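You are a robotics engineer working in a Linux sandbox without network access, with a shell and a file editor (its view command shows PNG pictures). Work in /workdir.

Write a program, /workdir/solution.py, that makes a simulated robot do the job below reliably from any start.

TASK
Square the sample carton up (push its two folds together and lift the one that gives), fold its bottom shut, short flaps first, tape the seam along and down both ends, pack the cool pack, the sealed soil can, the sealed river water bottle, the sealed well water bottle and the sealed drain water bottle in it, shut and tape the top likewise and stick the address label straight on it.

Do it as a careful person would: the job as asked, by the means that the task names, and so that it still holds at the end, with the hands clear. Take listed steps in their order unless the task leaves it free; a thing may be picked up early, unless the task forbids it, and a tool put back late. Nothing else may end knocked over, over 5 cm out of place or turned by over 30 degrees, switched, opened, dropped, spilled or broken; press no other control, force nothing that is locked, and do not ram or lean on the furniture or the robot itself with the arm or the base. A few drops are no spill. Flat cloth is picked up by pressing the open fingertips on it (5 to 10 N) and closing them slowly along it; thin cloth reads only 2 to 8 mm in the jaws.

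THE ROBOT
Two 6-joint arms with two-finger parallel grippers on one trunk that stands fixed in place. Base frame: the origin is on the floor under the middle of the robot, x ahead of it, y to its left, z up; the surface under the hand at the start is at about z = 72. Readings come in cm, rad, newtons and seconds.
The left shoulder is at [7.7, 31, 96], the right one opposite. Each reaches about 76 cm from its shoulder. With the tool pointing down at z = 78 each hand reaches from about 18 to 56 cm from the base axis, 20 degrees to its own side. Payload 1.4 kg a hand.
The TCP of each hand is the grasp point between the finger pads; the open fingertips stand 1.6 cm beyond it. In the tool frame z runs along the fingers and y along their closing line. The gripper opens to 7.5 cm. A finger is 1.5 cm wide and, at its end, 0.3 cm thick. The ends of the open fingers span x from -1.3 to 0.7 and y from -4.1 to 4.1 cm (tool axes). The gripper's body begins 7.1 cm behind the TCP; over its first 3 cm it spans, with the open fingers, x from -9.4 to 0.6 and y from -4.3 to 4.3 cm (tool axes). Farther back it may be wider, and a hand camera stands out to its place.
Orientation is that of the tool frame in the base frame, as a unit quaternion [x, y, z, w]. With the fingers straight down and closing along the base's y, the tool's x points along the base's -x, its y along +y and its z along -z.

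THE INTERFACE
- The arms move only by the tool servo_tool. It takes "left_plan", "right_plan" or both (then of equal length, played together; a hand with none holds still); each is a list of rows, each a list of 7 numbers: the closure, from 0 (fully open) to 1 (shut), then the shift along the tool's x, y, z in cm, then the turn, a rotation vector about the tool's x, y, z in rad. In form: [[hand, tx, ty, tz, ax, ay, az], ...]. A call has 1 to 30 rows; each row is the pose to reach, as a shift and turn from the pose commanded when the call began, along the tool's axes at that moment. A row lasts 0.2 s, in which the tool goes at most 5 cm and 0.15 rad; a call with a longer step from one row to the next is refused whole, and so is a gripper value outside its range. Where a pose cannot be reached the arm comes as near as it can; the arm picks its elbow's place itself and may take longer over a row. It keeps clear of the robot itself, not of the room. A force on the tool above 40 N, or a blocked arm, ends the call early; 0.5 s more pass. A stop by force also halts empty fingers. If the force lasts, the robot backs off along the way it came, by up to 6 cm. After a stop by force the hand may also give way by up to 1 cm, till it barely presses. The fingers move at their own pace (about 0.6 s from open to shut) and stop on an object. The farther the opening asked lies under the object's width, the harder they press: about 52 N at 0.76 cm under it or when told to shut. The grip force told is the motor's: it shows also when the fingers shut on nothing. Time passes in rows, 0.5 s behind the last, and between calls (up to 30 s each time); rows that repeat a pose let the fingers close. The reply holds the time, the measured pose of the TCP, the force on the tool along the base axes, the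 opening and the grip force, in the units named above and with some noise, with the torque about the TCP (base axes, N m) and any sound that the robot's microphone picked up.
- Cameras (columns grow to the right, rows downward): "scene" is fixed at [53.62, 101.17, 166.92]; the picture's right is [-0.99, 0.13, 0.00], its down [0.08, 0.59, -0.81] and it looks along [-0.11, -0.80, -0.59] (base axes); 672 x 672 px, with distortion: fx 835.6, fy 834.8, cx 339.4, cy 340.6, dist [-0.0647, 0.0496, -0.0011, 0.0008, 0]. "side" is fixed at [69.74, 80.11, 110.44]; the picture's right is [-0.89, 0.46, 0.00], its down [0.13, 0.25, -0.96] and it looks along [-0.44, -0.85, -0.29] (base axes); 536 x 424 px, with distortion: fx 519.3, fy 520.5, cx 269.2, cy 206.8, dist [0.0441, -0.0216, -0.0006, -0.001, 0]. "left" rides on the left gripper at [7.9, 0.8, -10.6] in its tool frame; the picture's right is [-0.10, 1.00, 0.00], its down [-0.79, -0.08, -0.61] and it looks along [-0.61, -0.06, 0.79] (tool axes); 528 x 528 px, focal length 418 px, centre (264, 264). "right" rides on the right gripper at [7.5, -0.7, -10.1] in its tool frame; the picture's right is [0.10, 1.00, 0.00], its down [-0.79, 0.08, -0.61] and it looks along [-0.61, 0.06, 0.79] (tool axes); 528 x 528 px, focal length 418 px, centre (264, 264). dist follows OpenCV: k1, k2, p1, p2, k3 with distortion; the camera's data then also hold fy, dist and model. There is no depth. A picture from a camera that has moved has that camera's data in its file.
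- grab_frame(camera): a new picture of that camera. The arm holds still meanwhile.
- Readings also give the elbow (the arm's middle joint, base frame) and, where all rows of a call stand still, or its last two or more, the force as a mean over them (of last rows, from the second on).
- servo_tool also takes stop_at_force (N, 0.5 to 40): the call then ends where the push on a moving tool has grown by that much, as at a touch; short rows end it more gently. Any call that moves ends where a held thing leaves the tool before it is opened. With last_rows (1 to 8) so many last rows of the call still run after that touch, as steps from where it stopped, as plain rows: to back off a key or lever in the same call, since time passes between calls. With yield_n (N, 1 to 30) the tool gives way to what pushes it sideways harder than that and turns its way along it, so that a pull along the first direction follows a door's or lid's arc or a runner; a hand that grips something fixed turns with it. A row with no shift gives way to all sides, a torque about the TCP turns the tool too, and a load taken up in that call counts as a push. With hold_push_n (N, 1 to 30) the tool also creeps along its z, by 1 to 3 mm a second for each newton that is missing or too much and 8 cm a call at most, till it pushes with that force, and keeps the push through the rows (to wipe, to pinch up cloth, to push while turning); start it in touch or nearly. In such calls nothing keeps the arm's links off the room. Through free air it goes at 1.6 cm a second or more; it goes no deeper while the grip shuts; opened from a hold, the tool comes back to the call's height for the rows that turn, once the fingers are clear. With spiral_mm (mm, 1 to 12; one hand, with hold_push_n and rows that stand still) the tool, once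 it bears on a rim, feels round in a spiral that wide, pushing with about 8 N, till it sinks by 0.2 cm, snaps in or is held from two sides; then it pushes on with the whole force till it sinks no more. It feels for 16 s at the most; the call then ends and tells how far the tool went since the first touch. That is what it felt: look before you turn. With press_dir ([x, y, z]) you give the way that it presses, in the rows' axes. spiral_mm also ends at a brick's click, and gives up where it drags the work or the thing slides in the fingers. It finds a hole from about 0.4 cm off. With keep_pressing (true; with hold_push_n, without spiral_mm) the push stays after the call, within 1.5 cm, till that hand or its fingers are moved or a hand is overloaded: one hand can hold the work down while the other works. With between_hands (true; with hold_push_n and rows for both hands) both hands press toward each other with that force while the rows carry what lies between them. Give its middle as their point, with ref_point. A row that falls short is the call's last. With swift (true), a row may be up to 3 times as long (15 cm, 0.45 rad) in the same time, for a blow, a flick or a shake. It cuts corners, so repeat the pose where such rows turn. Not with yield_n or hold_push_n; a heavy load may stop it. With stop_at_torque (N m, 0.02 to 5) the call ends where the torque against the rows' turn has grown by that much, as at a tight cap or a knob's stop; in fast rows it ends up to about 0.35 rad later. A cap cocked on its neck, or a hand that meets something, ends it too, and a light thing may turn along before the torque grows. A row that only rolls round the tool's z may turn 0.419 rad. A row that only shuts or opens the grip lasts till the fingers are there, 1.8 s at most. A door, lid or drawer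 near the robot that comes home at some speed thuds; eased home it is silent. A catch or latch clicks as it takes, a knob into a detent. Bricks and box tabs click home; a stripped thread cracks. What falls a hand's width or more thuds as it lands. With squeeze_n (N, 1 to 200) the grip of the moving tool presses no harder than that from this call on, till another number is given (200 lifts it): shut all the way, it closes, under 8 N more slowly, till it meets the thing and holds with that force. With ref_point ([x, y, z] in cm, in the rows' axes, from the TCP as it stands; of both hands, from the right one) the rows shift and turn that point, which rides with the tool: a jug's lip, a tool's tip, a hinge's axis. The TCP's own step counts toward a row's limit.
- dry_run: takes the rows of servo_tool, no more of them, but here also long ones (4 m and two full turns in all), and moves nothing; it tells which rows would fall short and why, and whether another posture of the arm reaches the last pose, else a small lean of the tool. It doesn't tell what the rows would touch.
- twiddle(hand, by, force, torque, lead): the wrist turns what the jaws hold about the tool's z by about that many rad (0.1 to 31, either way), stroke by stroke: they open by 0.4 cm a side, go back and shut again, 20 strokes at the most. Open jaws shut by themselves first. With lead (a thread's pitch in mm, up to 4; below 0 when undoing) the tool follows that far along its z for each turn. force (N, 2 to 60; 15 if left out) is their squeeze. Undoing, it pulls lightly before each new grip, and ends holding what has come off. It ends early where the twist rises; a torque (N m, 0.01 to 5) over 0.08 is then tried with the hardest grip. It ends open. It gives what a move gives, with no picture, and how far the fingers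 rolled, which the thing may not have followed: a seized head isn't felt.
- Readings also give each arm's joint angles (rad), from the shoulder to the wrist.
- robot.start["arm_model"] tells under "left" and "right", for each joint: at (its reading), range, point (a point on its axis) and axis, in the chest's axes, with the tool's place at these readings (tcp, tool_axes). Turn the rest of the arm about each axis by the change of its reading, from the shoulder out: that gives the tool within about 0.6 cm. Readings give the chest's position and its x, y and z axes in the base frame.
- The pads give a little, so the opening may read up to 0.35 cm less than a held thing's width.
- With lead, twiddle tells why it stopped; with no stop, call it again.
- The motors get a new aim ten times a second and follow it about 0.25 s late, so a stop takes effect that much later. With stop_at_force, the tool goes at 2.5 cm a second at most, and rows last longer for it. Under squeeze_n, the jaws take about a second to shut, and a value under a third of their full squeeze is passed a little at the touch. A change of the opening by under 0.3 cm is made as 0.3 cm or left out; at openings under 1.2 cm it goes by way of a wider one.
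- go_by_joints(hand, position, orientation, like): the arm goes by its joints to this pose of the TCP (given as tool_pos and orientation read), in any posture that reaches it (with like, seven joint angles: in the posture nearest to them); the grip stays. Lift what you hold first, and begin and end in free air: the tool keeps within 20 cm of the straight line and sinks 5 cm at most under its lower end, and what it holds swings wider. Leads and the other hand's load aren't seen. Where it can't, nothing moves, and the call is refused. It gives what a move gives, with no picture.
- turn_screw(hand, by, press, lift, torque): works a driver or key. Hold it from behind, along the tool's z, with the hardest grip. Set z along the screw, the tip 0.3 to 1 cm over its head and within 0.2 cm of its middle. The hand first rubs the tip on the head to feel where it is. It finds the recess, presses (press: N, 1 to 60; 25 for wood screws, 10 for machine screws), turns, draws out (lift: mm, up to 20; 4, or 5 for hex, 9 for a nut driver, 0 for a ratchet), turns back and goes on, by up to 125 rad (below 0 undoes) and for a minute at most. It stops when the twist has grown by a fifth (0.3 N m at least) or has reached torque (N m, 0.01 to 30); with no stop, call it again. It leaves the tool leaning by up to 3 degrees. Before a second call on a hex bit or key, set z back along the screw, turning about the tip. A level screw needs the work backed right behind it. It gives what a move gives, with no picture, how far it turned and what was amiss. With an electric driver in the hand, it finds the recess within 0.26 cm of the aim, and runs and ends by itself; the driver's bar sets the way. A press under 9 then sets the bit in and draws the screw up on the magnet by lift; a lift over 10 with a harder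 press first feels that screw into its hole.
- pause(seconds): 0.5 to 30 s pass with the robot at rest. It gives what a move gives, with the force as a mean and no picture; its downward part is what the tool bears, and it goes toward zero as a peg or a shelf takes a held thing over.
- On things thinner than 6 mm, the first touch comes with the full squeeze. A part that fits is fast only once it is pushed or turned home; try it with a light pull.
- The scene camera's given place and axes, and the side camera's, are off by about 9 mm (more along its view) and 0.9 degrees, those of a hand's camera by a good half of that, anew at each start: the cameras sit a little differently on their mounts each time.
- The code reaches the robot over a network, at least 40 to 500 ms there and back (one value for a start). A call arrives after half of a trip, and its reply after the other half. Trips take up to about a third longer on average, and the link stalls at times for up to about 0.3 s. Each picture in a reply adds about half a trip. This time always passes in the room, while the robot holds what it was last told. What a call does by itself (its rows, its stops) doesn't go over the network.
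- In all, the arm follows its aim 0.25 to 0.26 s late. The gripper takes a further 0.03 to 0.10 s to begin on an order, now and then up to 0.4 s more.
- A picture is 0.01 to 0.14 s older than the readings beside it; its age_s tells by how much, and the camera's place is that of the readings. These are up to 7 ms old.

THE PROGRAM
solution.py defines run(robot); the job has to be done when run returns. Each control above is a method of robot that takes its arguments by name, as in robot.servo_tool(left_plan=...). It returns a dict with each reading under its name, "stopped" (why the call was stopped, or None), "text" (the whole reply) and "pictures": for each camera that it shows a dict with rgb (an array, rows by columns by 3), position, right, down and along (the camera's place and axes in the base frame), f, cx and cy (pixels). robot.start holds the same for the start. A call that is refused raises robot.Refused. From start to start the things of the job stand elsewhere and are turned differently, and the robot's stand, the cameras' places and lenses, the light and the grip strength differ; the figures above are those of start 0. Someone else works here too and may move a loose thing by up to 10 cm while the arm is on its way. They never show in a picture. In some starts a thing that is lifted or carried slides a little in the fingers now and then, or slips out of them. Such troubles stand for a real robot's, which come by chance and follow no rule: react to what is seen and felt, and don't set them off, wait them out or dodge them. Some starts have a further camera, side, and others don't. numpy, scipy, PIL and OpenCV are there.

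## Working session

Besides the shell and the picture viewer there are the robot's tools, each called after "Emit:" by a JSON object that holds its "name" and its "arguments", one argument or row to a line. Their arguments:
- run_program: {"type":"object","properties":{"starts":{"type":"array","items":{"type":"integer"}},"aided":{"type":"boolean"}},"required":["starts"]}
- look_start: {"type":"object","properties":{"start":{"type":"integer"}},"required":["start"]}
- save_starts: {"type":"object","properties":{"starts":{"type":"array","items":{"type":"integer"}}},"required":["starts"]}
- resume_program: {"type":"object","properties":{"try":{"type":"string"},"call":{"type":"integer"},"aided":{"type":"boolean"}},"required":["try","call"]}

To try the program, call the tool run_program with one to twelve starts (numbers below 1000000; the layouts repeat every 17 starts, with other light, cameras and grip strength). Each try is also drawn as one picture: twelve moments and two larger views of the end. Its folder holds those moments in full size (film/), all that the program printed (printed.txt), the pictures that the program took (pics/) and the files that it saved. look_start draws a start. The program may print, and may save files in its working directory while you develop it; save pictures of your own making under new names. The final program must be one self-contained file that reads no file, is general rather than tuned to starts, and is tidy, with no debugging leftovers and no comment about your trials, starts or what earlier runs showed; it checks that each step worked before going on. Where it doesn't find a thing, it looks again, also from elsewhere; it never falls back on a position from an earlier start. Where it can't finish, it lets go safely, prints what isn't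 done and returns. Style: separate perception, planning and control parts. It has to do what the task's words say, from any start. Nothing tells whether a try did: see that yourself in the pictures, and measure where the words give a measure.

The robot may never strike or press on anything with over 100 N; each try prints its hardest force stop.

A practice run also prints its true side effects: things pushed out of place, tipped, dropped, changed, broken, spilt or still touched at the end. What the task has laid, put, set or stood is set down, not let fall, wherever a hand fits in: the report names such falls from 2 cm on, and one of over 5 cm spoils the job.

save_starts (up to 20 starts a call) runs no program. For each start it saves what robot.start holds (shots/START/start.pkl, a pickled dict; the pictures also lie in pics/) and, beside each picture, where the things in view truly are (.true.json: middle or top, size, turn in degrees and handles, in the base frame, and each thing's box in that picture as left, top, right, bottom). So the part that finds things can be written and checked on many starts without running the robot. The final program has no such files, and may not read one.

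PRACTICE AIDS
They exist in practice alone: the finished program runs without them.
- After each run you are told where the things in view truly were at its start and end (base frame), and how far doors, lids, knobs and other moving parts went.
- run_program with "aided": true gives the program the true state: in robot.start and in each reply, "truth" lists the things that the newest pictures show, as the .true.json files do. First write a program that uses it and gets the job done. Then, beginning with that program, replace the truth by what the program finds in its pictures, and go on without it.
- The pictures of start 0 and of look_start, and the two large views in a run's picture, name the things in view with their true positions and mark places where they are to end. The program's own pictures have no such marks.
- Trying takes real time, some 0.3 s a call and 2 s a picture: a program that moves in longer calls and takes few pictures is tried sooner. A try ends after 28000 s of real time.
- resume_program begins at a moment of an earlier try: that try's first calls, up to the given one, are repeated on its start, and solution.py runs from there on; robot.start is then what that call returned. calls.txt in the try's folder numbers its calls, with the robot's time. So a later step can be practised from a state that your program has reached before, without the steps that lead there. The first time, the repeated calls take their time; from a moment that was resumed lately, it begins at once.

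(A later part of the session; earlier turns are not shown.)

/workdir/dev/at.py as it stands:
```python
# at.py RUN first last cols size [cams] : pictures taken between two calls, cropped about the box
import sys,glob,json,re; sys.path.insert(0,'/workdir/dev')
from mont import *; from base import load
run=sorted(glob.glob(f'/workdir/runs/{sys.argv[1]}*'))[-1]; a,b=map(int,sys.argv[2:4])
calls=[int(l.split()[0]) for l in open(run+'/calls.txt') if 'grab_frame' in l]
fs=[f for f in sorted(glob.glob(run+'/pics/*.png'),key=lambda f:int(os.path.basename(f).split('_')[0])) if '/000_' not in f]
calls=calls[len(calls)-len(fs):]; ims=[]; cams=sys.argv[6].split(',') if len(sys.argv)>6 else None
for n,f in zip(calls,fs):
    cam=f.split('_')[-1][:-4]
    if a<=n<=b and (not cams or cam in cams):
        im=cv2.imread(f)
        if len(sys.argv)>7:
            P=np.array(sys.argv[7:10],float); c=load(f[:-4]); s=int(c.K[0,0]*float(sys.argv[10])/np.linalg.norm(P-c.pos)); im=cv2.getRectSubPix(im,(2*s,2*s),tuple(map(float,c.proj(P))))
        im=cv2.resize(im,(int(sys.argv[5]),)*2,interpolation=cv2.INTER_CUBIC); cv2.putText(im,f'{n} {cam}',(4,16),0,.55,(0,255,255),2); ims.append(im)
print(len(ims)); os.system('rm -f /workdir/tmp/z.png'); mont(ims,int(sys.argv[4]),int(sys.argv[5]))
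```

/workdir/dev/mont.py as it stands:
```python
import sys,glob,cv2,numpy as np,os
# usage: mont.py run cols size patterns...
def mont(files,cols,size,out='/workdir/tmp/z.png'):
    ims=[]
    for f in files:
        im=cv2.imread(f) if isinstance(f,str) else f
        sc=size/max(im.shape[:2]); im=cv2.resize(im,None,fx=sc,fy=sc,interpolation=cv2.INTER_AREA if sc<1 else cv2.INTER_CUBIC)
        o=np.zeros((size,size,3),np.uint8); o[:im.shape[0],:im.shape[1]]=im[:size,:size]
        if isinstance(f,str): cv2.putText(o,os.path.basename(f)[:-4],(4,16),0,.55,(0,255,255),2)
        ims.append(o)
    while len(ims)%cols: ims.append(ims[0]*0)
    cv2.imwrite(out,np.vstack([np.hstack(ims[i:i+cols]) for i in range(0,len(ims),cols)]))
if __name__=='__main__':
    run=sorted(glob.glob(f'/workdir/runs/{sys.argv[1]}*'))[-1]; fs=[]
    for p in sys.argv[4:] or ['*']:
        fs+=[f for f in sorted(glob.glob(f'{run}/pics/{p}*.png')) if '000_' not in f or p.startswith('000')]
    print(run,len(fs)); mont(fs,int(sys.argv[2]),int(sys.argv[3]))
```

```bash
cd /workdir; sed -n 500,810p runs/146_start131/log.txt | cut -c1-150 | grep -vE "park|approach|withdraw|lay_gun|release|descend|grasp_gun|look_at|shift_gun" | awk '!/roll:/ || /heard/ || /STOP/' ; python3 dev/at.py 146_start131 372 466 4 400 right,left; sed -n 1,26p runs/146_start131/log.txt | cut -c1-200 | tail -12
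```

```text
   T [33.4, -13.4, 85.1] yaw -43 tilt 90 | Bb=55 Fb=53
   T [33.4, -13.4, 85.1] yaw -43 tilt 90 | Bb=53
   box  [ 38.2  -8.7 -44.4  87.1  85.7  53.6  86.5  53.6] err [-1.  -1.1 -1.4 -0.9 -3.1  0.5 -2.3  0.4] 0.96
   find tape gun [ 12.8 -47.9 428.2] err [-2.1 -0.3 -0.8] [0.98, 0.51]
   find tape gun [ 11.  -51.7 430.3] err [-2.3  0.4  0.3] [0.87, 0.48]
   find tape gun [ 19.5 -42.5 409.5] err [-2.  -0.3 -0.5] [0.81, 0.73]
#571 shut_longs:3173 L 38,-3,97 e-0.3,-0.1,0.2 a0 g5.6 | R 36,-15,96 e0.0,0.0,0.1 a0 g0.0 
#572 shut_longs:3174 L 34,-5,91 e0.3,-0.4,0.3 a1 g5.5 F0,-0,-7 | R 39,-12,91 e0.3,0.1,0.1 a1 g0.0 F-0,0,-7 
   T [33.2, -13.6, 85.1] yaw -42 tilt 90 | Bb=90 Fb=90
#573 bear_down:796 L 34,-5,91 e0.1,-0.1,0.6 a1 g5.5 F0,0,-15 
#574 shut_longs:3180 R 38,-19,96 e-0.1,-0.2,-0.2 a0 g0.0 
   box  [ 38.   -8.8 -43.5  87.4  91.1  91.9  90.   87.9] err [-0.9 -1.1 -1.5 -0.6  1.1  1.6  0.  -2.4] 1.03
#586 take_gun:3262 R 17,-47,86 e0.1,0.0,0.2 a0 g2.2 | roller 14.3,-23.0,-2.5 
#587 tape_seam:3366 R 51,-26,109 e-0.3,-0.0,-0.9 a2 g2.2 | roller 18.5,-5.7,-1.2 
#588 tape_seam:3366 R 52,-19,105 e-0.3,0.0,-0.5 a1 g2.2 | roller 16.5,-0.5,-5.2 
#589 tape_seam:3366 R 52,-19,105 e0.1,-0.1,0.4 a1 g2.2 | roller 17.3,0.2,-4.3 
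#591 roll:3288 R 49,-16,105 e-0.1,0.1,0.2 a1 g2.2 F-4,4,0 | roller 12.7,-0.1,-4.5  heard: rip
#592 roll:3288 R 49,-16,107 e0.1,-0.2,-0.5 a1 g2.2 F-4,4,0 | roller 12.6,-0.2,-3.3  heard: rip
#594 roll:3288 R 49,-16,109 e0.1,-0.3,-0.4 a1 g2.2 F-2,2,0 | roller 12.7,-0.0,-0.5  heard: rip
#598 roll:3288 R 47,-15,111 e-0.0,-0.1,0.5 a1 g2.2 F0,0,-8 | roller 10.4,-0.0,1.7  heard: rip
#600 roll:3288 R 45,-13,111 e0.2,-0.3,0.0 a1 g2.2 F-1,0,-8 | roller 8.3,-0.0,1.7  heard: rip
#601 roll:3288 R 44,-12,111 e0.2,-0.2,0.0 a1 g2.2 F-1,0,-8 | roller 6.8,-0.0,1.8  heard: rip
#603 roll:3288 R 42,-10,111 e0.1,-0.3,0.0 a1 g2.2 F-1,0,-8 | roller 3.9,-0.1,1.7  heard: rip
#605 tape_seam:3370 L 39,-2,94 e-0.2,0.1,0.0 a0 g0.0 
#606 tape_seam:3370 L 39,-2,92 e-0.0,0.1,0.0 a0 g0.0 
#607 tape_seam:3371 L 39,-2,90 e0.1,-0.1,0.6 a1 g0.0 F0,0,-3 
#608 bear_down:796 L 39,-2,90 e0.1,-0.1,0.9 a2 g0.0 F0,0,-16 
#610 roll:3288 R 39,-7,111 e0.3,-0.5,-0.0 a2 g2.2 F0,0,-8 | roller 3.0,-0.1,1.7  heard: rip
#612 roll:3288 R 34,-2,110 e0.2,-0.5,-0.3 a1 g2.2 F0,0,-8 | roller 0.2,-0.1,1.5  heard: rip
#613 roll:3288 R 32,1,109 e0.4,-0.3,-0.3 a2 g2.2 F0,0,-8 | roller -1.2,0.1,1.5  heard: rip
#615 roll:3288 R 27,5,106 e0.2,-0.3,-0.4 a1 g2.2 F0,0,-8 | roller -4.1,0.1,1.4  heard: rip
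#616 roll:3288 R 25,7,104 e0.2,-0.3,-0.3 a1 g2.2 F0,0,-8 | roller -5.6,0.1,1.4  heard: rip
#617 roll:3288 R 23,9,102 e0.2,-0.2,-0.1 a1 g2.2 F0,0,-8 | roller -7.1,0.2,1.3  heard: rip
#619 roll:3288 R 21,11,100 e0.7,-0.5,0.4 a3 g2.2 F0,0,-8 | roller -8.2,0.2,1.2 STOP the arm cannot go there
Setback while trying to tape the bottom: the arm cannot go there
#621 let_go:3625 L 39,-2,90 e-0.0,-0.1,0.6 a2 g0.0 | R 21,11,100 e0.4,-0.2,0.2 a2 g2.2 | roller -8.2,0.3,1.2 
   T [33.6, -13.6, 85.1] yaw -42 tilt 90 |
   T [33.7, -12.8, 85.1] yaw -42 tilt 90 |
#636 anchor right [ 0.2 -0.3 -0.3] None 
   box  [ 38.6  -7.9 -43.2  87.1  87.3  89.   84.9  81. ] err [-0.8 -1.  -1.2 -0.9 -2.7 -1.3 -5.1 -9.3] 0.98
   find tape gun [ 19.5 -41.8 410.3] err [-1.9 -0.4 -0.7] [0.83, 0.86]
#650 shut_longs:3173 L 35,-4,94 e-0.1,-0.3,-0.0 a0 g5.6 | R 38,-13,94 e-0.2,0.0,-0.1 a0 g0.0 
#651 shut_longs:3174 L 34,-4,91 e0.1,0.1,0.3 a1 g5.6 F0,-0,-7 | R 39,-12,91 e0.2,0.3,0.1 a0 g0.0 F-0,0,-7 
#652 bear_down:796 L 34,-4,91 e0.1,-0.1,0.6 a1 g5.6 F0,0,-15 
#653 shut_longs:3180 R 39,-18,96 e-0.1,0.0,-0.1 a0 g0.0 
   box  [ 38.3  -8.1 -43.6  88.4  90.   89.9  89.9  89.7] err [-1.  -1.2 -1.6  0.2  0.  -0.4 -0.1 -0.6] 1.05
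#664 take_gun:3262 R 17,-47,86 e-0.2,0.0,-0.1 a0 g2.2 | roller 13.4,-23.5,-2.6 
#665 tape_seam:3366 R 45,-27,107 e-0.2,0.1,-0.3 a1 g2.2 | roller 17.3,-11.6,-2.3 
#666 tape_seam:3366 R 52,-18,105 e-0.3,0.2,-0.5 a1 g2.2 | roller 16.5,-0.2,-5.2 
#667 tape_seam:3366 R 52,-18,105 e-0.0,0.1,0.1 a0 g2.2 | roller 16.9,0.1,-4.6 
#669 roll:3288 R 49,-16,105 e0.0,0.1,-0.1 a1 g2.2 F-4,4,0 | roller 12.8,0.0,-4.8  heard: rip
#670 roll:3288 R 49,-16,107 e0.1,-0.2,-0.5 a1 g2.2 F-4,4,0 | roller 12.7,-0.3,-3.3  heard: rip
#671 roll:3288 R 49,-15,109 e0.1,-0.4,-0.5 a2 g2.2 F-4,4,0 | roller 12.7,-0.3,-1.5  heard: rip
#675 roll:3288 R 47,-14,111 e0.1,-0.2,0.1 a1 g2.2 F0,0,-8 | roller 10.5,-0.2,1.3  heard: rip
#677 roll:3288 R 46,-12,111 e0.1,-0.3,0.0 a1 g2.2 F-1,0,-8 | roller 8.3,-0.1,1.3  heard: rip
#678 roll:3288 R 45,-11,111 e0.1,-0.3,0.0 a0 g2.2 F-1,0,-8 | roller 6.9,0.0,1.3  heard: rip
#680 roll:3288 R 42,-9,111 e0.1,-0.2,0.0 a0 g2.2 F-1,0,-8 | roller 3.9,0.0,1.3  heard: rip
#682 tape_seam:3370 L 39,-1,94 e0.0,-0.0,0.1 a0 g0.0 
#683 tape_seam:3370 L 39,-1,92 e0.1,0.1,-0.0 a0 g0.0 
#684 tape_seam:3371 L 39,-1,90 e0.1,-0.1,0.7 a1 g0.0 F0,0,-3 
#685 bear_down:796 L 39,-1,90 e0.2,-0.1,0.9 a2 g0.0 F0,0,-16 
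#687 roll:3288 R 40,-6,111 e0.3,-0.5,-0.0 a1 g2.2 F0,0,-8 | roller 3.0,-0.2,1.3  heard: rip
#689 roll:3288 R 35,-1,109 e0.5,-0.4,-0.2 a2 g2.2 F0,0,-8 | roller 0.3,-0.0,1.2  heard: rip
#690 roll:3288 R 32,1,108 e0.4,-0.4,-0.3 a1 g2.2 F0,0,-8 | roller -1.1,0.0,1.1  heard: rip
#691 roll:3288 R 30,4,107 e0.3,-0.3,-0.3 a1 g2.2 F0,0,-8 | roller -2.6,0.0,1.1  heard: rip
#693 roll:3288 R 25,8,104 e0.4,-0.4,-0.3 a1 g2.2 F0,0,-8 | roller -5.3,0.0,1.1  heard: rip
#694 roll:3288 R 23,10,102 e0.4,-0.3,-0.1 a1 g2.2 F0,0,-8 | roller -6.8,0.2,1.1  heard: rip
#695 roll:3288 R 21,11,100 e0.5,-0.1,0.1 a1 g2.2 F0,0,-8 | roller -8.2,0.2,1.1  heard: rip
#697 roll:3288 R 20,12,99 e1.9,-1.1,0.9 a4 g2.2 F0,0,-8 | roller -8.2,0.3,1.1 STOP the arm cannot go there
Setback while trying to tape the bottom: the arm cannot go there
#699 let_go:3625 L 39,-1,90 e0.0,-0.1,0.6 a2 g0.0 | R 21,11,100 e0.5,-0.1,0.1 a1 g2.2 | roller -8.3,0.3,1.1 
   T [34.0, -11.4, 85.1] yaw -42 tilt 90 |
#713 anchor right [ 0.  -0.   0.5] None 
   box  [ 38.6  -6.7 -43.3  87.7  90.2  93.3  86.3  87.8] err [-1.1 -1.2 -1.3 -0.3  0.2  3.  -3.7 -2.5] 0.95
   find tape gun [ 19.4 -41.4 410.4] err [-1.8 -0.3 -0.6] [0.73, 0.84]
   find tape gun [ 12.2 -50.8 426.6] err [-2.1  0.3 -0.4] [0.89, 0.57]
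   find tape gun [ 12.3 -52.  428.2] err [-2.1 -0.1 -0.8] [0.71, 0.63]
#750 shut_longs:3173 L 35,-3,93 e-0.2,0.1,0.0 a0 g5.6 | R 39,-11,93 e-0.3,0.1,0.0 a0 g0.0 
#751 shut_longs:3174 L 34,-3,91 e0.1,-0.0,0.3 a0 g5.6 F0,-0,-7 | R 39,-10,91 e0.1,0.3,0.1 a1 g0.0 F-0,0,-7 
#752 bear_down:796 L 34,-3,91 e0.2,0.0,0.5 a1 g5.6 F0,0,-16 
#753 shut_longs:3180 R 39,-17,96 e-0.0,-0.0,-0.1 a0 g0.0 
   box  [ 38.7  -6.9 -43.6  88.2  89.9  89.1  89.9  89.9] err [-0.9 -1.2 -1.6  0.5 -0.1 -1.2 -0.1 -0.4] 1.04
#764 take_gun:3262 R 12,-57,86 e-0.2,-0.2,-0.3 a0 g2.2 | roller 11.2,-36.7,-2.8 
#765 tape_seam:3366 R 47,-37,113 e-0.2,0.1,-0.4 a1 g2.2 | roller 15.6,-9.9,8.3 
#766 tape_seam:3366 R 53,-17,105 e-0.3,0.1,-0.3 a1 g2.2 | roller 16.6,-0.2,-5.0 
#768 roll:3288 R 50,-14,105 e-0.1,0.0,-0.5 a1 g2.2 F-4,4,0 | roller 12.8,-0.1,-5.2  heard: rip
#769 roll:3288 R 50,-14,107 e0.1,-0.3,-0.9 a2 g2.2 F-4,4,0 | roller 12.7,-0.3,-3.6  heard: rip
#770 roll:3288 R 50,-14,109 e0.1,-0.4,-1.1 a2 g2.2 F-4,4,0 | roller 12.7,-0.3,-2.0  heard: rip
#774 roll:3288 R 48,-13,111 e-0.2,0.2,-0.3 a1 g2.2 F0,0,-8 | roller 9.9,-0.1,0.9  heard: rip
#775 roll:3288 R 47,-11,110 e0.0,-0.0,-0.0 a1 g2.2 F-1,0,-8 | roller 9.0,0.1,0.9  heard: rip
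#777 roll:3288 R 45,-10,110 e0.2,-0.1,0.0 a1 g2.2 F-1,0,-8 | roller 6.5,0.2,0.9  heard: rip
#778 roll:3288 R 44,-9,110 e0.2,0.0,0.1 a1 g2.2 F-1,0,-8 | roller 5.1,0.1,0.9  heard: rip
#781 tape_seam:3370 L 39,0,94 e-0.0,-0.0,-0.2 a0 g0.0 
#782 tape_seam:3370 L 39,0,92 e0.0,-0.1,-0.1 a0 g0.0 
#783 tape_seam:3371 L 39,0,90 e0.0,-0.2,0.6 a1 g0.0 F0,0,-3 
#784 bear_down:796 L 39,0,90 e-0.0,-0.3,0.9 a2 g0.0 F0,0,-16 
#786 roll:3288 R 40,-5,110 e0.3,-0.3,0.0 a1 g2.2 F0,0,-8 | roller 2.9,-0.3,0.9  heard: rip
#788 roll:3288 R 35,0,109 e0.3,-0.4,-0.3 a2 g2.2 F0,0,-8 | roller 0.4,-0.3,0.8  heard: rip
#789 roll:3288 R 32,3,108 e0.2,-0.4,-0.4 a2 g2.2 F0,0,-8 | roller -0.9,-0.2,0.8  heard: rip
#790 roll:3288 R 30,5,107 e0.3,-0.6,-0.5 a2 g2.2 F0,0,-8 | roller -2.2,-0.1,0.8  heard: rip
#792 roll:3288 R 26,10,103 e0.2,-0.4,-0.4 a2 g2.2 F0,0,-8 | roller -5.2,0.2,0.9  heard: rip
#793 roll:3288 R 24,11,101 e0.2,-0.4,-0.3 a1 g2.2 F0,0,-8 | roller -6.7,0.2,0.9  heard: rip
#794 roll:3288 R 22,13,99 e0.3,-0.3,-0.1 a1 g2.2 F0,0,-8 | roller -8.1,0.2,1.0  heard: rip
#796 roll:3288 R 20,14,98 e1.5,-1.3,0.6 a2 g2.2 F0,0,-8 | roller -8.2,0.2,0.9 STOP the arm cannot go there
Setback while trying to tape the bottom: the arm cannot go there
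#798 let_go:3625 L 39,0,90 e-0.0,-0.2,0.5 a1 g0.0 | R 22,13,99 e0.4,-0.4,-0.0 a1 g2.2 | roller -8.2,0.2,0.9 
   T [34.4, -11.0, 85.1] yaw -40 tilt 90 |
#812 anchor right [0.2 0.1 0.5] None 
   box  [ 39.2  -6.1 -41.3  87.3  92.5  86.   87.1  79.2] err [ -0.8  -1.2  -1.3  -0.2   2.6  -4.2  -2.8 -11. ] 0.94
   find tape gun [ 12.  -51.7 427.5] err [-2.4 -0.2 -1.5] [0.86, 0.5]
#826 shut_longs:3173 L 36,-2,94 e-0.2,-0.1,0.0 a0 g5.6 | R 39,-11,94 e-0.0,0.3,0.0 a0 g0.0 
#827 shut_longs:3174 L 34,-3,91 e0.1,0.1,0.3 a1 g5.6 F0,-0,-7 | R 40,-10,91 e0.1,0.2,0.1 a1 g0.0 F-0,0,-7 
#828 bear_down:796 L 34,-2,91 e0.1,0.0,0.5 a1 g5.6 F0,0,-16 
#829 shut_longs:3180 R 40,-16,96 e-0.1,-0.1,-0.1 a0 g0.0 
   box  [ 39.1  -6.1 -42.3  88.9  90.   89.6  89.9  88.6] err [-0.9 -1.1 -2.3  1.5 -0.  -0.7 -0.1 -1.7] 0.99
#840 take_gun:3262 R 12,-57,86 e-0.0,-1.0,-0.4 a2 g2.2 | roller 10.8,-37.9,-3.6 
#841 tape_seam:3366 R 48,-36,107 e-0.2,0.1,-0.1 a1 g2.2 | roller 13.9,-15.7,1.9 
#842 tape_seam:3366 R 53,-16,105 e-0.4,0.1,-0.2 a1 g2.2 | roller 16.5,-0.4,-4.9 
#849 roll:3288 R 50,-13,107 e-0.0,-0.3,-1.3 a3 g2.2 F-6,6,0 | roller 12.3,-0.5,-4.0  heard: rip
#850 roll:3288 R 50,-13,109 e-0.1,-0.4,-1.5 a3 g2.2 F-6,6,0 | roller 12.2,-0.4,-2.3  heard: rip
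#865 roll:3288 R 46,-12,111 e-0.8,1.1,0.1 a3 g2.2 F-1,1,-11 | roller 7.1,-0.9,1.4  heard: snap, rip
Setback while trying to tape the bottom: the tape does not take
   off leafl[-2.8 -0.5 -3.3] addre[-0.9 -2.  -2.2] tape [-33.1 -39.7  73. ] cool [-2.  -1.9 -1. ] soil [ 0.  -1.8  0. ] river[-0.1 -1.8  0. ] well [ 1
9
#27 survey:2592 L 45,26,86 e-0.0,0.0,-0.0 a0 g7.5 
#29 park:2509 L 40,48,106 e-0.1,-0.1,-0.2 a0 g7.5 
#30 park:2509 L 37,51,111 e-0.2,0.2,-0.1 a0 g7.5 
#31 survey:2592 R 39,-5,104 e-0.0,0.2,-0.0 a0 g7.5 
#33 survey:2592 R 22,-33,84 e-0.2,-0.0,-0.0 a1 g7.5 
#35 survey:2592 R 34,13,89 e0.2,0.3,0.3 a1 g7.5 
#37 survey:2592 R 35,-5,89 e0.0,0.1,-0.2 a0 g7.5 
#39 survey:2592 R 39,7,81 e-0.1,0.2,-0.0 a0 g7.5 
#41 survey:2592 R 57,9,97 e0.2,-0.1,0.3 a0 g7.5 
#43 park:2509 R 37,-51,111 e-0.0,0.0,-0.3 a1 g7.5 
   off leafl[-2.4 -0.9 -2.3] addre[-0.9 -2.  -2.2] tape [-1.5 -0.3 -4.6] carto[-1.1 -1.3 -2.1] cool [-1.  -1.4 -2.1] soil [ 0.  -1.8  0. ] river[-0.1 -1.8  0. ] well [-8.9  1.5  0. ] drain[-0.4 -2.   
== checkpoint 44 1 find everything on the table  cpu=17 t=117
```

View /workdir/tmp/z.png

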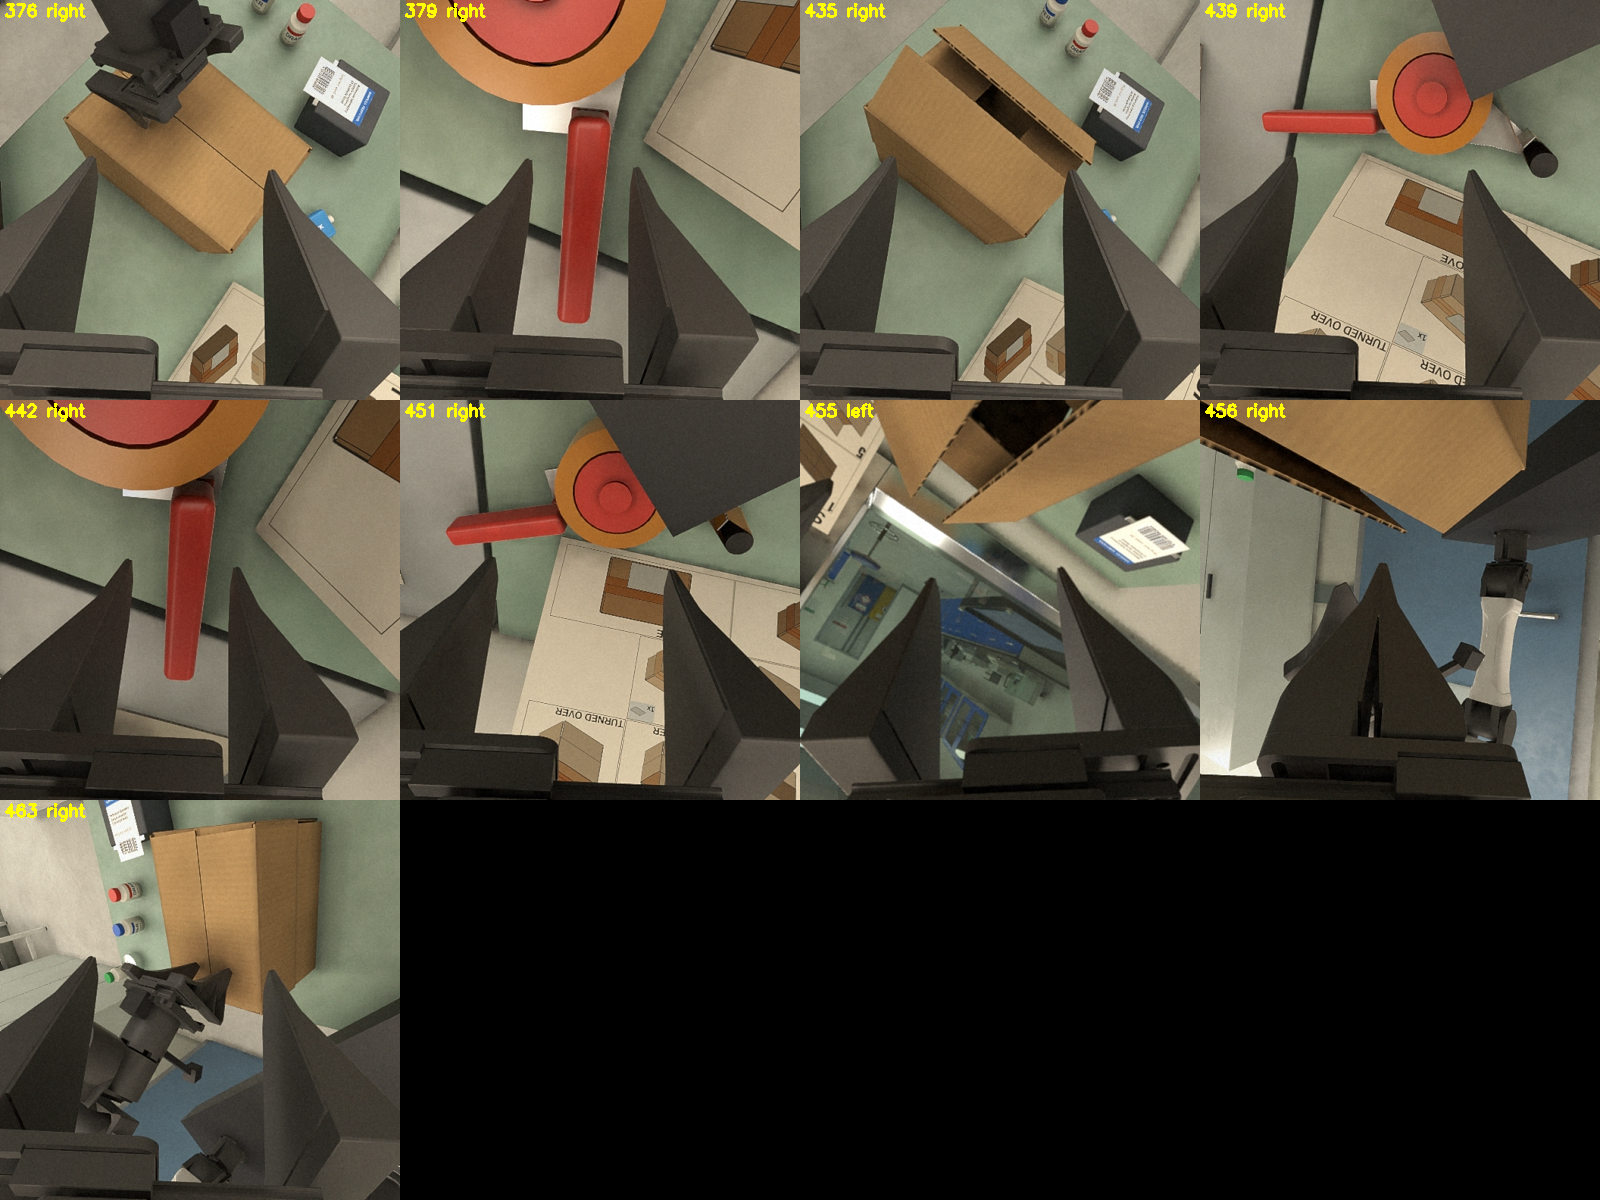

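```bash
cd /workdir; cat src/g_gun.py; cd dev; ./show roller_at taping_spheres centre_box; grep -n "PLATFORM\|SHELF\|TRUNK\|STAND" ../src/*.py | cut -c1-200 | head -20
```

```text
# ---- shifting the tape gun

WORK_AREA = np.array([43, -14, TABLE_Z])


def room_at_gun(arm, hold, places, solids, lifts=(0, 6), **conditions):
    """The room for the hand that holds the gun at these places, and over them."""
    rots = np.array([place.rot for place in places])
    pos = np.array([place.origin for place in places]) + rots @ (hold.pos + GUN_MID * Z)
    return np.min([ease(arm, pos + lift * Z, rots @ hold.rot, hold.gap, solids, **conditions) for lift in lifts], 0)


def room_to_lift(arm, places, solids):
    """The room for taking the gun as it is held for taping."""
    return np.minimum(room_at_gun(arm, GUN_GRIP, places, solids, (0,)),
                      room_at_gun(arm, GUN_GRIP, places, solids, (4, 9, 14), held=HELD_GUN.spheres))


def gun_spheres(places):
    return np.array([place.world(GUN_SPHERES[:, :3] + GUN_MID * Z) for place in places])


def gun_fits(world, places):
    """Whether the gun may lie at these places: on the table, and no nearer to anything than it is."""
    rooms = clearance(gun_spheres([world.gun.place, *places]), GUN_SPHERES[:, 3], world.solids(world.gun))
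    plate = np.array([place.world([[-3, -2, 0], [-3, 2, 0], [12, -4, 0], [4, 4, 0]]) for place in places])
    return (rooms[1:] > min(1.8, rooms[0] - 0.2)) & (world.table.inset(plate).min(-1) > 0)


def off_work(places):
    return norm(gun_spheres(places) - WORK_AREA).min(-1)


def misplacement(place, home):
    """1 where a thing begins to be out of place."""
    return max(place.distance(home) / 5, abs(wrap(place.yaw - home.yaw)) / 30)


class GunLattice:
    """The places to which the gun might be slid, in even steps from where it lies."""

    STEP, COUNTS = np.array([1.5, 1.5, 7.5]), (14, 14, 14)

    def __init__(self, world, arm):
        self.arm, self.home, self.solids = arm, world.gun_home, world.solids(world.gun)
        steps = grid(*(np.arange(-count, count + 1) for count in self.COUNTS))
        places = [Place(*numbers) for numbers in world.gun.place.numbers + steps * self.STEP]
        here = ~steps.any(1)
        kept = here | (gun_fits(world, places) & [place.distance(self.home) < 19 for place in places])
        self.places, self.start = list(itertools.compress(places, kept)), np.flatnonzero(here[kept])[0]
        self.index = np.where(kept, np.cumsum(kept) - 1, -1).reshape(2 * np.array(self.COUNTS) + 1)
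        self.misplacement = np.array([misplacement(place, self.home) for place in self.places])

    def neighbours(self):
        """For each kind of step: its length, the places that it leads from, and those that it leads to."""
        framed = np.pad(self.index, 1, constant_values=-1)
        for step in grid(*[(-1, 0, 1)] * 3).astype(int):
            other = np.roll(framed, step, (0, 1, 2))
            both = (framed >= 0) & (other >= 0)
            if step.any():
                yield norm(step), framed[both], other[both]

    def readiness(self, fumbles=0):
        """The merits of the places for taking the gun as taping needs it: near its own, and off the work area.

        fumbles: how often that has failed where the gun lies.
        """
        rooms, off = room_to_lift(self.arm, self.places, self.solids), off_work(self.places)
        rooms[self.start] -= fumbles
        worst = rooms.copy()
        for length, here, there in self.neighbours():
            if length == 1:
                worst[here] = np.minimum(worst[here], rooms[there])
        worst[self.start] = rooms[self.start]
        merits = (np.interp(0.7 * rooms + 0.3 * np.maximum(worst, -2), (-1, 0, 2.2), (-3.5, 0, 3.3))
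                  + np.interp(off, (15, 20, 30), (1.5, 5, 7.5)) - self.misplacement)
        return np.where((rooms > -0.3) & (off > 15), merits, -np.inf)

    def plan_shift(self, merits, slippery=()):
        """The first hold on the easiest way to the best place, and the places that it leads through; None to stay."""
        def strain(room):
            return np.where(room > -1.2, np.maximum(0, 1.5 - room) ** 2, np.inf)

        count, steps, links = len(self.places), list(self.neighbours()), []
        for layer, hold in enumerate(GUN_HOLDS, 1):
            low, high = (room_at_gun(self.arm, hold, self.places, self.solids, (lift,)) for lift in (0, 6))
            free, sliding = np.arange(count), 0.04 + 0.03 * strain(low)
            taking = 0.8 + 0.015 * layer + 0.1 * strain(np.minimum(low, high)) + 2 * slippery.count(hold)
            links.append((taking, free, free + layer * count))
            links += [(length * (sliding[here] + sliding[there]) / 2, here + layer * count, there + layer * count)
                      for length, here, there in steps]
        cost, here, there = map(np.concatenate, zip(*links))
        able = np.isfinite(cost)
        graph = csr_matrix((cost[able], (here[able], there[able])), shape=[count * (1 + len(GUN_HOLDS))] * 2)
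        costs, before = dijkstra(graph, directed=False, indices=self.start, return_predecessors=True)
        merits = merits - costs[:count]
        if merits.max() == merits[self.start]:
            return None
        way = [merits.argmax()]
        while way[0] != self.start:
            way.insert(0, before[way[0]])
        leg = list(itertools.takewhile(lambda node: node >= count, way[1:]))
        return GUN_HOLDS[leg[0] // count - 1], [self.places[node % count] for node in leg]
# f_motions.py
def roller_at(box, u, height, force=ZERO, lean=None):
    """The hand when the roller's middle is here, over the seam; the handle leans the way it goes."""
    if lean is None:
        at_edge = 78 if box.on_flaps else 70                        # low over the other hand, but clear of the beam
        lean = np.interp(u, (-9, HANDOVER_U), (np.interp(height, (-TAPE_DOWN, -1), (END_LEAN, at_edge)), START_LEAN))
    axes = box.place.rot @ np.array([sin(lean) * X - cos(lean) * Z, cos(lean) * X + sin(lean) * Z, -Y]).T
    target = Target.tip(box.place.at(u, 0, box.top + height), axes @ GUN_GRIP.rot, 0, HELD_ROLLER)
    return target.pushing(box.place.rot @ force, at=HELD_ROLLER)
# f_motions.py
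def taping_spheres(arm, box):
    """The right arm and the gun on their way beyond the handover."""
    return swept_by(arm, [target.opened(HANDLE_WIDTH) for target in seam_way(box)[2:]], HELD_GUN.spheres)
# o_turn.py
    def centre_box(self):
        """Slide the box back to the work place, between a fingertip on each end wall."""
        hands = self.hands
        for _ in range(3):
            box = self.world.carton
            off = max(box.place.distance(self.work) / 2.2, abs(wrap(box.place.yaw - self.work.yaw)) / 7)
            if off < 1 or box.lying:
                return
            goal = box.at(box.place.toward(self.work, min(1, 2.5 / off)))
            styles = {hand: self.style(BACK_WALL[hand], box, work=box.panels()) for hand in HANDS}
            def clamp(at, index, squeeze=0.0, drag=ZERO):
                return {hand: BACK_WALL[hand].way(at, *styles[hand])[index].pushing(drag - sign * squeeze * at.place.u)
                        for hand, sign in OUTWARD.items()}
            weight = self.CARTON_WEIGHT + sum(item.weight for item in self.world.packed)
            self.approach(**clamp(box, 0))
            hands.move(0.6, **clamp(box, 1))
            hands.move(ramp=0.7, **clamp(box, 1, self.SQUEEZE))
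            self.check_clamp()
            self.world.carton = goal
            drag = 0.3 * weight * unit(goal.place.origin - box.place.origin + 1e-6)
            hands.move(0.5, 2, **clamp(goal, 1, self.SQUEEZE, drag))
            hands.move(1.0, ramp=0.7, **{hand: [clamp(goal, 1)[hand], clamp(goal, 0)[hand]] for hand in HANDS})
            self.find_box(1, 3)
../src/b_robot.py:32:TRUNK = [BEAM, Solid.post(0, 0, 6.5, 0, 85), Solid.post(-3.5, 0, 2.5, 85, 170)]
../src/b_robot.py:141:    return np.minimum(clearance(spheres, RADII, TRUNK),
../src/e_planning.py:63:        room += [clearance(load, held[:, 3], [*solids, *TRUNK, *SHOULDERS]),
../src/e_planning.py:143:    return clearance(lines, 0.0, [*solids, *TRUNK, *SHOULDERS]) > 0.6
../src/g_layout.py:107:        rooms = clearance(np.array([middle.world(outline) for middle in middles]), 0.0, world.fixtures() + TRUNK)
../src/g_layout.py:154:        room = min(3, clearance(tube_sweep(lying, standing), 0.0, solids + TRUNK) + 1,
```

```bash
cd /workdir; sed -n 20,50p src/b_robot.py; sed -n 128,144p src/b_robot.py; sed -n 48,140p src/e_planning.py; cd dev; ./show plan_layout work_merit seam_way | cut -c1-130; sed -n 26,52p ../runs/146_start131/log.txt | cut -c1-120 | grep -E "shift|find|grasp"
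```

```text
    [-8.4, 1.5, -5.2, 1.3], [-0.9, 2.0, -6.6, 1.7], [-8.0, 2.0, -6.4, 1.6]])
PALM = np.array([[x, y, -7.6, 1.9] for x in (-1, -4.4, -7.8) for y in (-3, 0, 3)] + [
    [-8, 0, -10.3, 2], [-4.4, 0, -11, 3.1], [-4.4, 0, -14, 3.1], [-4.4, 0, -17, 3.3],
    [1, 0, -12.2, 0.9], [4.5, 0, -12.2, 0.9], [8.2, 0, -12, 1.9]])
HAND = np.vstack([FINGER, FINGER * [1, -1, 1, 1], PALM])
HAND_SIDE = np.r_[np.ones(len(FINGER)), -np.ones(len(FINGER)), np.zeros(len(PALM))]
RADII = np.r_[HAND[:, 3], 3.3, 3.8, 3.5, 4.0, [3.2] * 5, 4.5, [3.3] * 4]
WIDE_RADII = RADII + np.r_[np.zeros(len(HAND) + 3), [3.0] * 6, 5.0, np.zeros(4)]         # kept between the two arms
FROM_TIP = np.r_[norm(HAND[:, :3] - TIP), np.full(len(RADII) - len(HAND), 20.0)]

BEAM = Solid([3.8, 0, 82.4], [11.9, 43.3, 2.6])
TILTS = np.radians(grid(*[(-20, -14, -9, -5, -2, 0, 2, 5, 9, 14, 20)] * 3))
TRUNK = [BEAM, Solid.post(0, 0, 6.5, 0, 85), Solid.post(-3.5, 0, 2.5, 85, 170)]
SHOULDERS = [Solid.post(6, y, 4.5, 85, 99) for y in (30, -30)]


def hand_spheres(pos, rot, gap):
    local = HAND[:, :3] + np.asarray(gap, float)[..., None, None] / 2 * HAND_SIDE[:, None] * Y
    return pos[..., None, :] + local @ np.swapaxes(rot, -1, -2)


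class Arm:
    """Kinematics of one arm. Methods take single postures or arrays of them."""

    def __init__(self, side):
        self.sign = -1 if side == LEFT else 1
        self.base = np.array([6.0, -30.0 * self.sign, 96.0])
        self.offset = np.zeros(6)            # true joint angles less their readings

    def chain(self, q):
        """Points on the six joint axes, the axes, the forearm's axes and the tool's."""
        """Centres of the spheres that cover the hand and the arm; RADII has their sizes."""
        points, axes, forearm, tool = self.chain(q)
        shoulder, elbow, knuckle, wrist = (points[..., i, :] for i in range(1, 5))
        up, crook = -self.sign * axes[..., 4, :], elbow + FOREARM[2] * forearm[..., 2]
        links = ([wrist + 3.5 * up, wrist + 6.5 * up, (wrist + knuckle) / 2 + 2 * up]
                 + [knuckle + (crook - knuckle) * t for t in np.arange(6) / 5]
                 + [elbow + (shoulder - elbow) * t for t in np.arange(5) / 5])
        return np.concatenate([hand_spheres(wrist + tool @ TCP, tool, gap), np.stack(links, -2)], -2)


def trunk_clearance(arm, q, gap):
    """The robot keeps clear of itself by the joints' readings."""
    spheres, outer = arm.spheres(q - arm.offset, gap), len(HAND) + 6
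    return np.minimum(clearance(spheres, RADII, TRUNK),
                      clearance(spheres[..., :outer, :], RADII[:outer], SHOULDERS))


def room_left(arm, q, gap, solids, other=None, held=(), work=()):
    """How much room (cm) an arm has in these postures; only the fingertips may touch the table.

    `other` holds the other arm's spheres, `held` those of a load in the tool frame; `work` is a bar to the arm alone.
    """
    spheres = arm.spheres(q, gap)
    room = [trunk_clearance(arm, q, gap) - 1.5, clearance(spheres, RADII, solids),
            clearance(spheres[..., len(HAND):, :], RADII[len(HAND):], work) + 2,
            ((spheres[..., PAST_TIP, 2] - RADII[PAST_TIP] - TABLE_Z) / TAPER).min(-1)]
    if other is not None:
        room.append(separation(spheres, WIDE_RADII, *other))
    if len(held):
        pos, rot = arm.pose(q)
        load = pos[..., None, :] + held[:, :3] @ np.swapaxes(rot, -1, -2)
        links = slice(len(HAND) + 4, None)
        room += [clearance(load, held[:, 3], [*solids, *TRUNK, *SHOULDERS]),
                 (load[..., 2] - held[:, 3] - TABLE_Z).min(-1),
                 separation(load, held[:, 3], spheres[..., links, :], RADII[links])]
        if other is not None:
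            room.append(separation(load, held[:, 3], *other))
    return np.min(room, 0)


def room_at_work(pos, rot, gap, work):
    """How much room a hand has at solids that only its fingertips may touch."""
    own = PAST_TIP < len(HAND)
    spheres, radii = hand_spheres(pos, rot, gap)[..., PAST_TIP[own], :], RADII[PAST_TIP[own]]
    return np.min([((solid.distance(spheres) - radii) / TAPER[own]).min(-1) for solid in work], 0)


def ease(arm, pos, rot, gap, solids, **conditions):
    """Like room_left, for poses of the tool; nearness to the joints' limits counts as lack of room."""
    q, leeway = arm.solve(pos, rot)
    room, gap = np.array(20 * leeway), np.broadcast_to(gap, leeway.shape).ravel()
    able = np.flatnonzero(room > -1.5)
    for batch in np.array_split(able, 1 + len(able) // 800) if len(able) else ():
        room.flat[batch] = np.minimum(room.flat[batch],
                                      room_left(arm, q.reshape(-1, 6)[batch], gap[batch], solids, **conditions))
    return room


def plan_route(arm, start, goal, room, wanted=3.0):
    """Postures from start to goal between which `room` (a function of postures) stays ample."""
    ends = np.array([start, goal])
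    end_room = np.minimum(room(ends), wanted) - 0.4

    def slack(q):
        away = (np.abs(q[..., None, :] - ends) * JOINT_SWEEP).max(-1)
        outward = arm.chain(q)[0][..., 4, :] - arm.base
        radial = (outward * heading(np.degrees(arm.sign * q[..., 0]))).sum(-1)
        return np.minimum(room(q) - np.minimum(wanted, (end_room + 0.1 * away).min(-1)), radial - 5)

    def free(a, b):
        line = np.linspace(a, b, 3 + int(norm((b - a) * JOINT_SWEEP) / 1.5))
        return slack(line[::6]).min() > 0 and slack(line).min() > 0

    if free(start, goal):
        return [start, goal]
    nodes = [ends]
    for pos, rot in zip(*arm.pose(ends)):
        shifts = grid((0, 4, 9, 16), (0, 4, 9, 16))[1:] @ [Z, -rot[:, 2]]
        q, leeway = arm.solve(pos + shifts, rot)
        nodes.append(q[leeway > 0.02])
    for spread in (0.15, 0.3, 0.6):
        nodes.append(start + RANDOM.uniform(-0.2, 1.2, (90, 1)) * (goal - start) + RANDOM.normal(0, spread, (90, 6))
                     - spread * np.array([0, 0.8, 0.3, 0, 0, 0]))
    nodes = np.vstack(nodes)
    nodes = nodes[((slack(nodes) > 0) & (arm.leeway(nodes) > 0.05)) | (np.arange(len(nodes)) < 2)]
    cost, checked = norm((nodes[:, None] - nodes) * JOINT_SWEEP) + 6, set()
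    cost[0, 1] = cost[1, 0] = np.inf
    for _ in range(700):
        before = dijkstra(cost, indices=1, return_predecessors=True)[1]
        if before[0] < 0:
            break
        route = [0]
        while route[-1] != 1:
            route.append(before[route[-1]])
        for a, b in zip(route, route[1:]):
            if (a, b) not in checked and not free(nodes[a], nodes[b]):
                cost[a, b] = cost[b, a] = np.inf
                break
            checked.add((a, b))
        else:
            return list(nodes[route])
    if wanted > 1.6:
        return plan_route(arm, start, goal, room, wanted / 2)
    raise Setback('no free way for the arm')


# ---- views

def in_sight(eyes, points, solids):
    """Whether no solid stands between each eye (n, 3) and each point (m, 3)."""
# f_motions.py
def seam_way(box):
    return [roller_at(box, *stop) for stop in (
        (ROLLER_U + 3, -TAPE_DOWN), (ROLLER_U, 4), (HANDOVER_U, 1), (-2, 1), (-7, 1), (-ROLLER_U, 1),
        (-ROLLER_U, -2), (-ROLLER_U, -TAPE_DOWN), (-ROLLER_U - 1, -TAPE_DOWN, ZERO, CUT_LEAN))]
# g_layout.py
def plan_layout(world, arms):
    """Where to square up, where to work, and the spheres that the items have to be clear of."""
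    tried, best = [], None
    for merit, work, zone in plan_work(world, arms):
        if len(tried) < (2 if best else 6) and all(work.distance(other) > 4 for other in tried):
            tried.append(work)
            squaring = plan_squaring(world, arms, work, zone)
            if squaring and (not best or merit + squaring[0] > best[0]):
                best = merit + squaring[0], squaring[1], work, squaring[2]
    if not best:
        raise Setback('no room to work in')
    return best[1:]
== checkpoint 44 1 find everything on the table  cpu=17 t=117
   find tape gun [ 10.4 -36.5 321.7] err [-1.3  0.1 -3.3] [0.55, 0.51]
#48 grasp_gun:3202 R 18,-48,81 e-0.0,0.0,0.0 a0 g4.6 
#53 grasp_gun:3206 R 18,-48,75 e-0.4,0.3,0.1 a1 g2.3 
#54 shift_gun:3220 R 25,-37,75 e-0.0,0.3,0.0 a1 g2.3 
#55 shift_gun:3220 R 21,-43,75 e-0.4,0.2,-0.1 a1 g2.3 
#56 shift_gun:3221 R 21,-43,75 e0.3,-0.2,0.1 a1 g2.3 
   find tape gun [ 10.5 -51.1 416.2] err [-2.2 -0.2 -0.8] [0.81, 0.51]
#62 grasp_gun:3202 R 13,-55,83 e-0.1,0.2,-0.1 a0 g4.4 
#63 grasp_gun:3202 R 9,-56,79 e-0.1,0.3,-0.2 a0 g4.4 
#68 grasp_gun:3206 R 9,-56,73 e-0.1,0.2,-0.0 a0 g2.2 
#69 shift_gun:3220 R 11,-58,73 e0.1,0.3,-0.1 a0 g2.2 
   find tape gun [ 12.2 -52.  424. ] err [-2.2 -0.1 -2. ] [0.92, 0.61]
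   find well water bottle [51.9 12.8  0. ] err [-0.2 -1.6  0. ] [0.99, 1.0]
```

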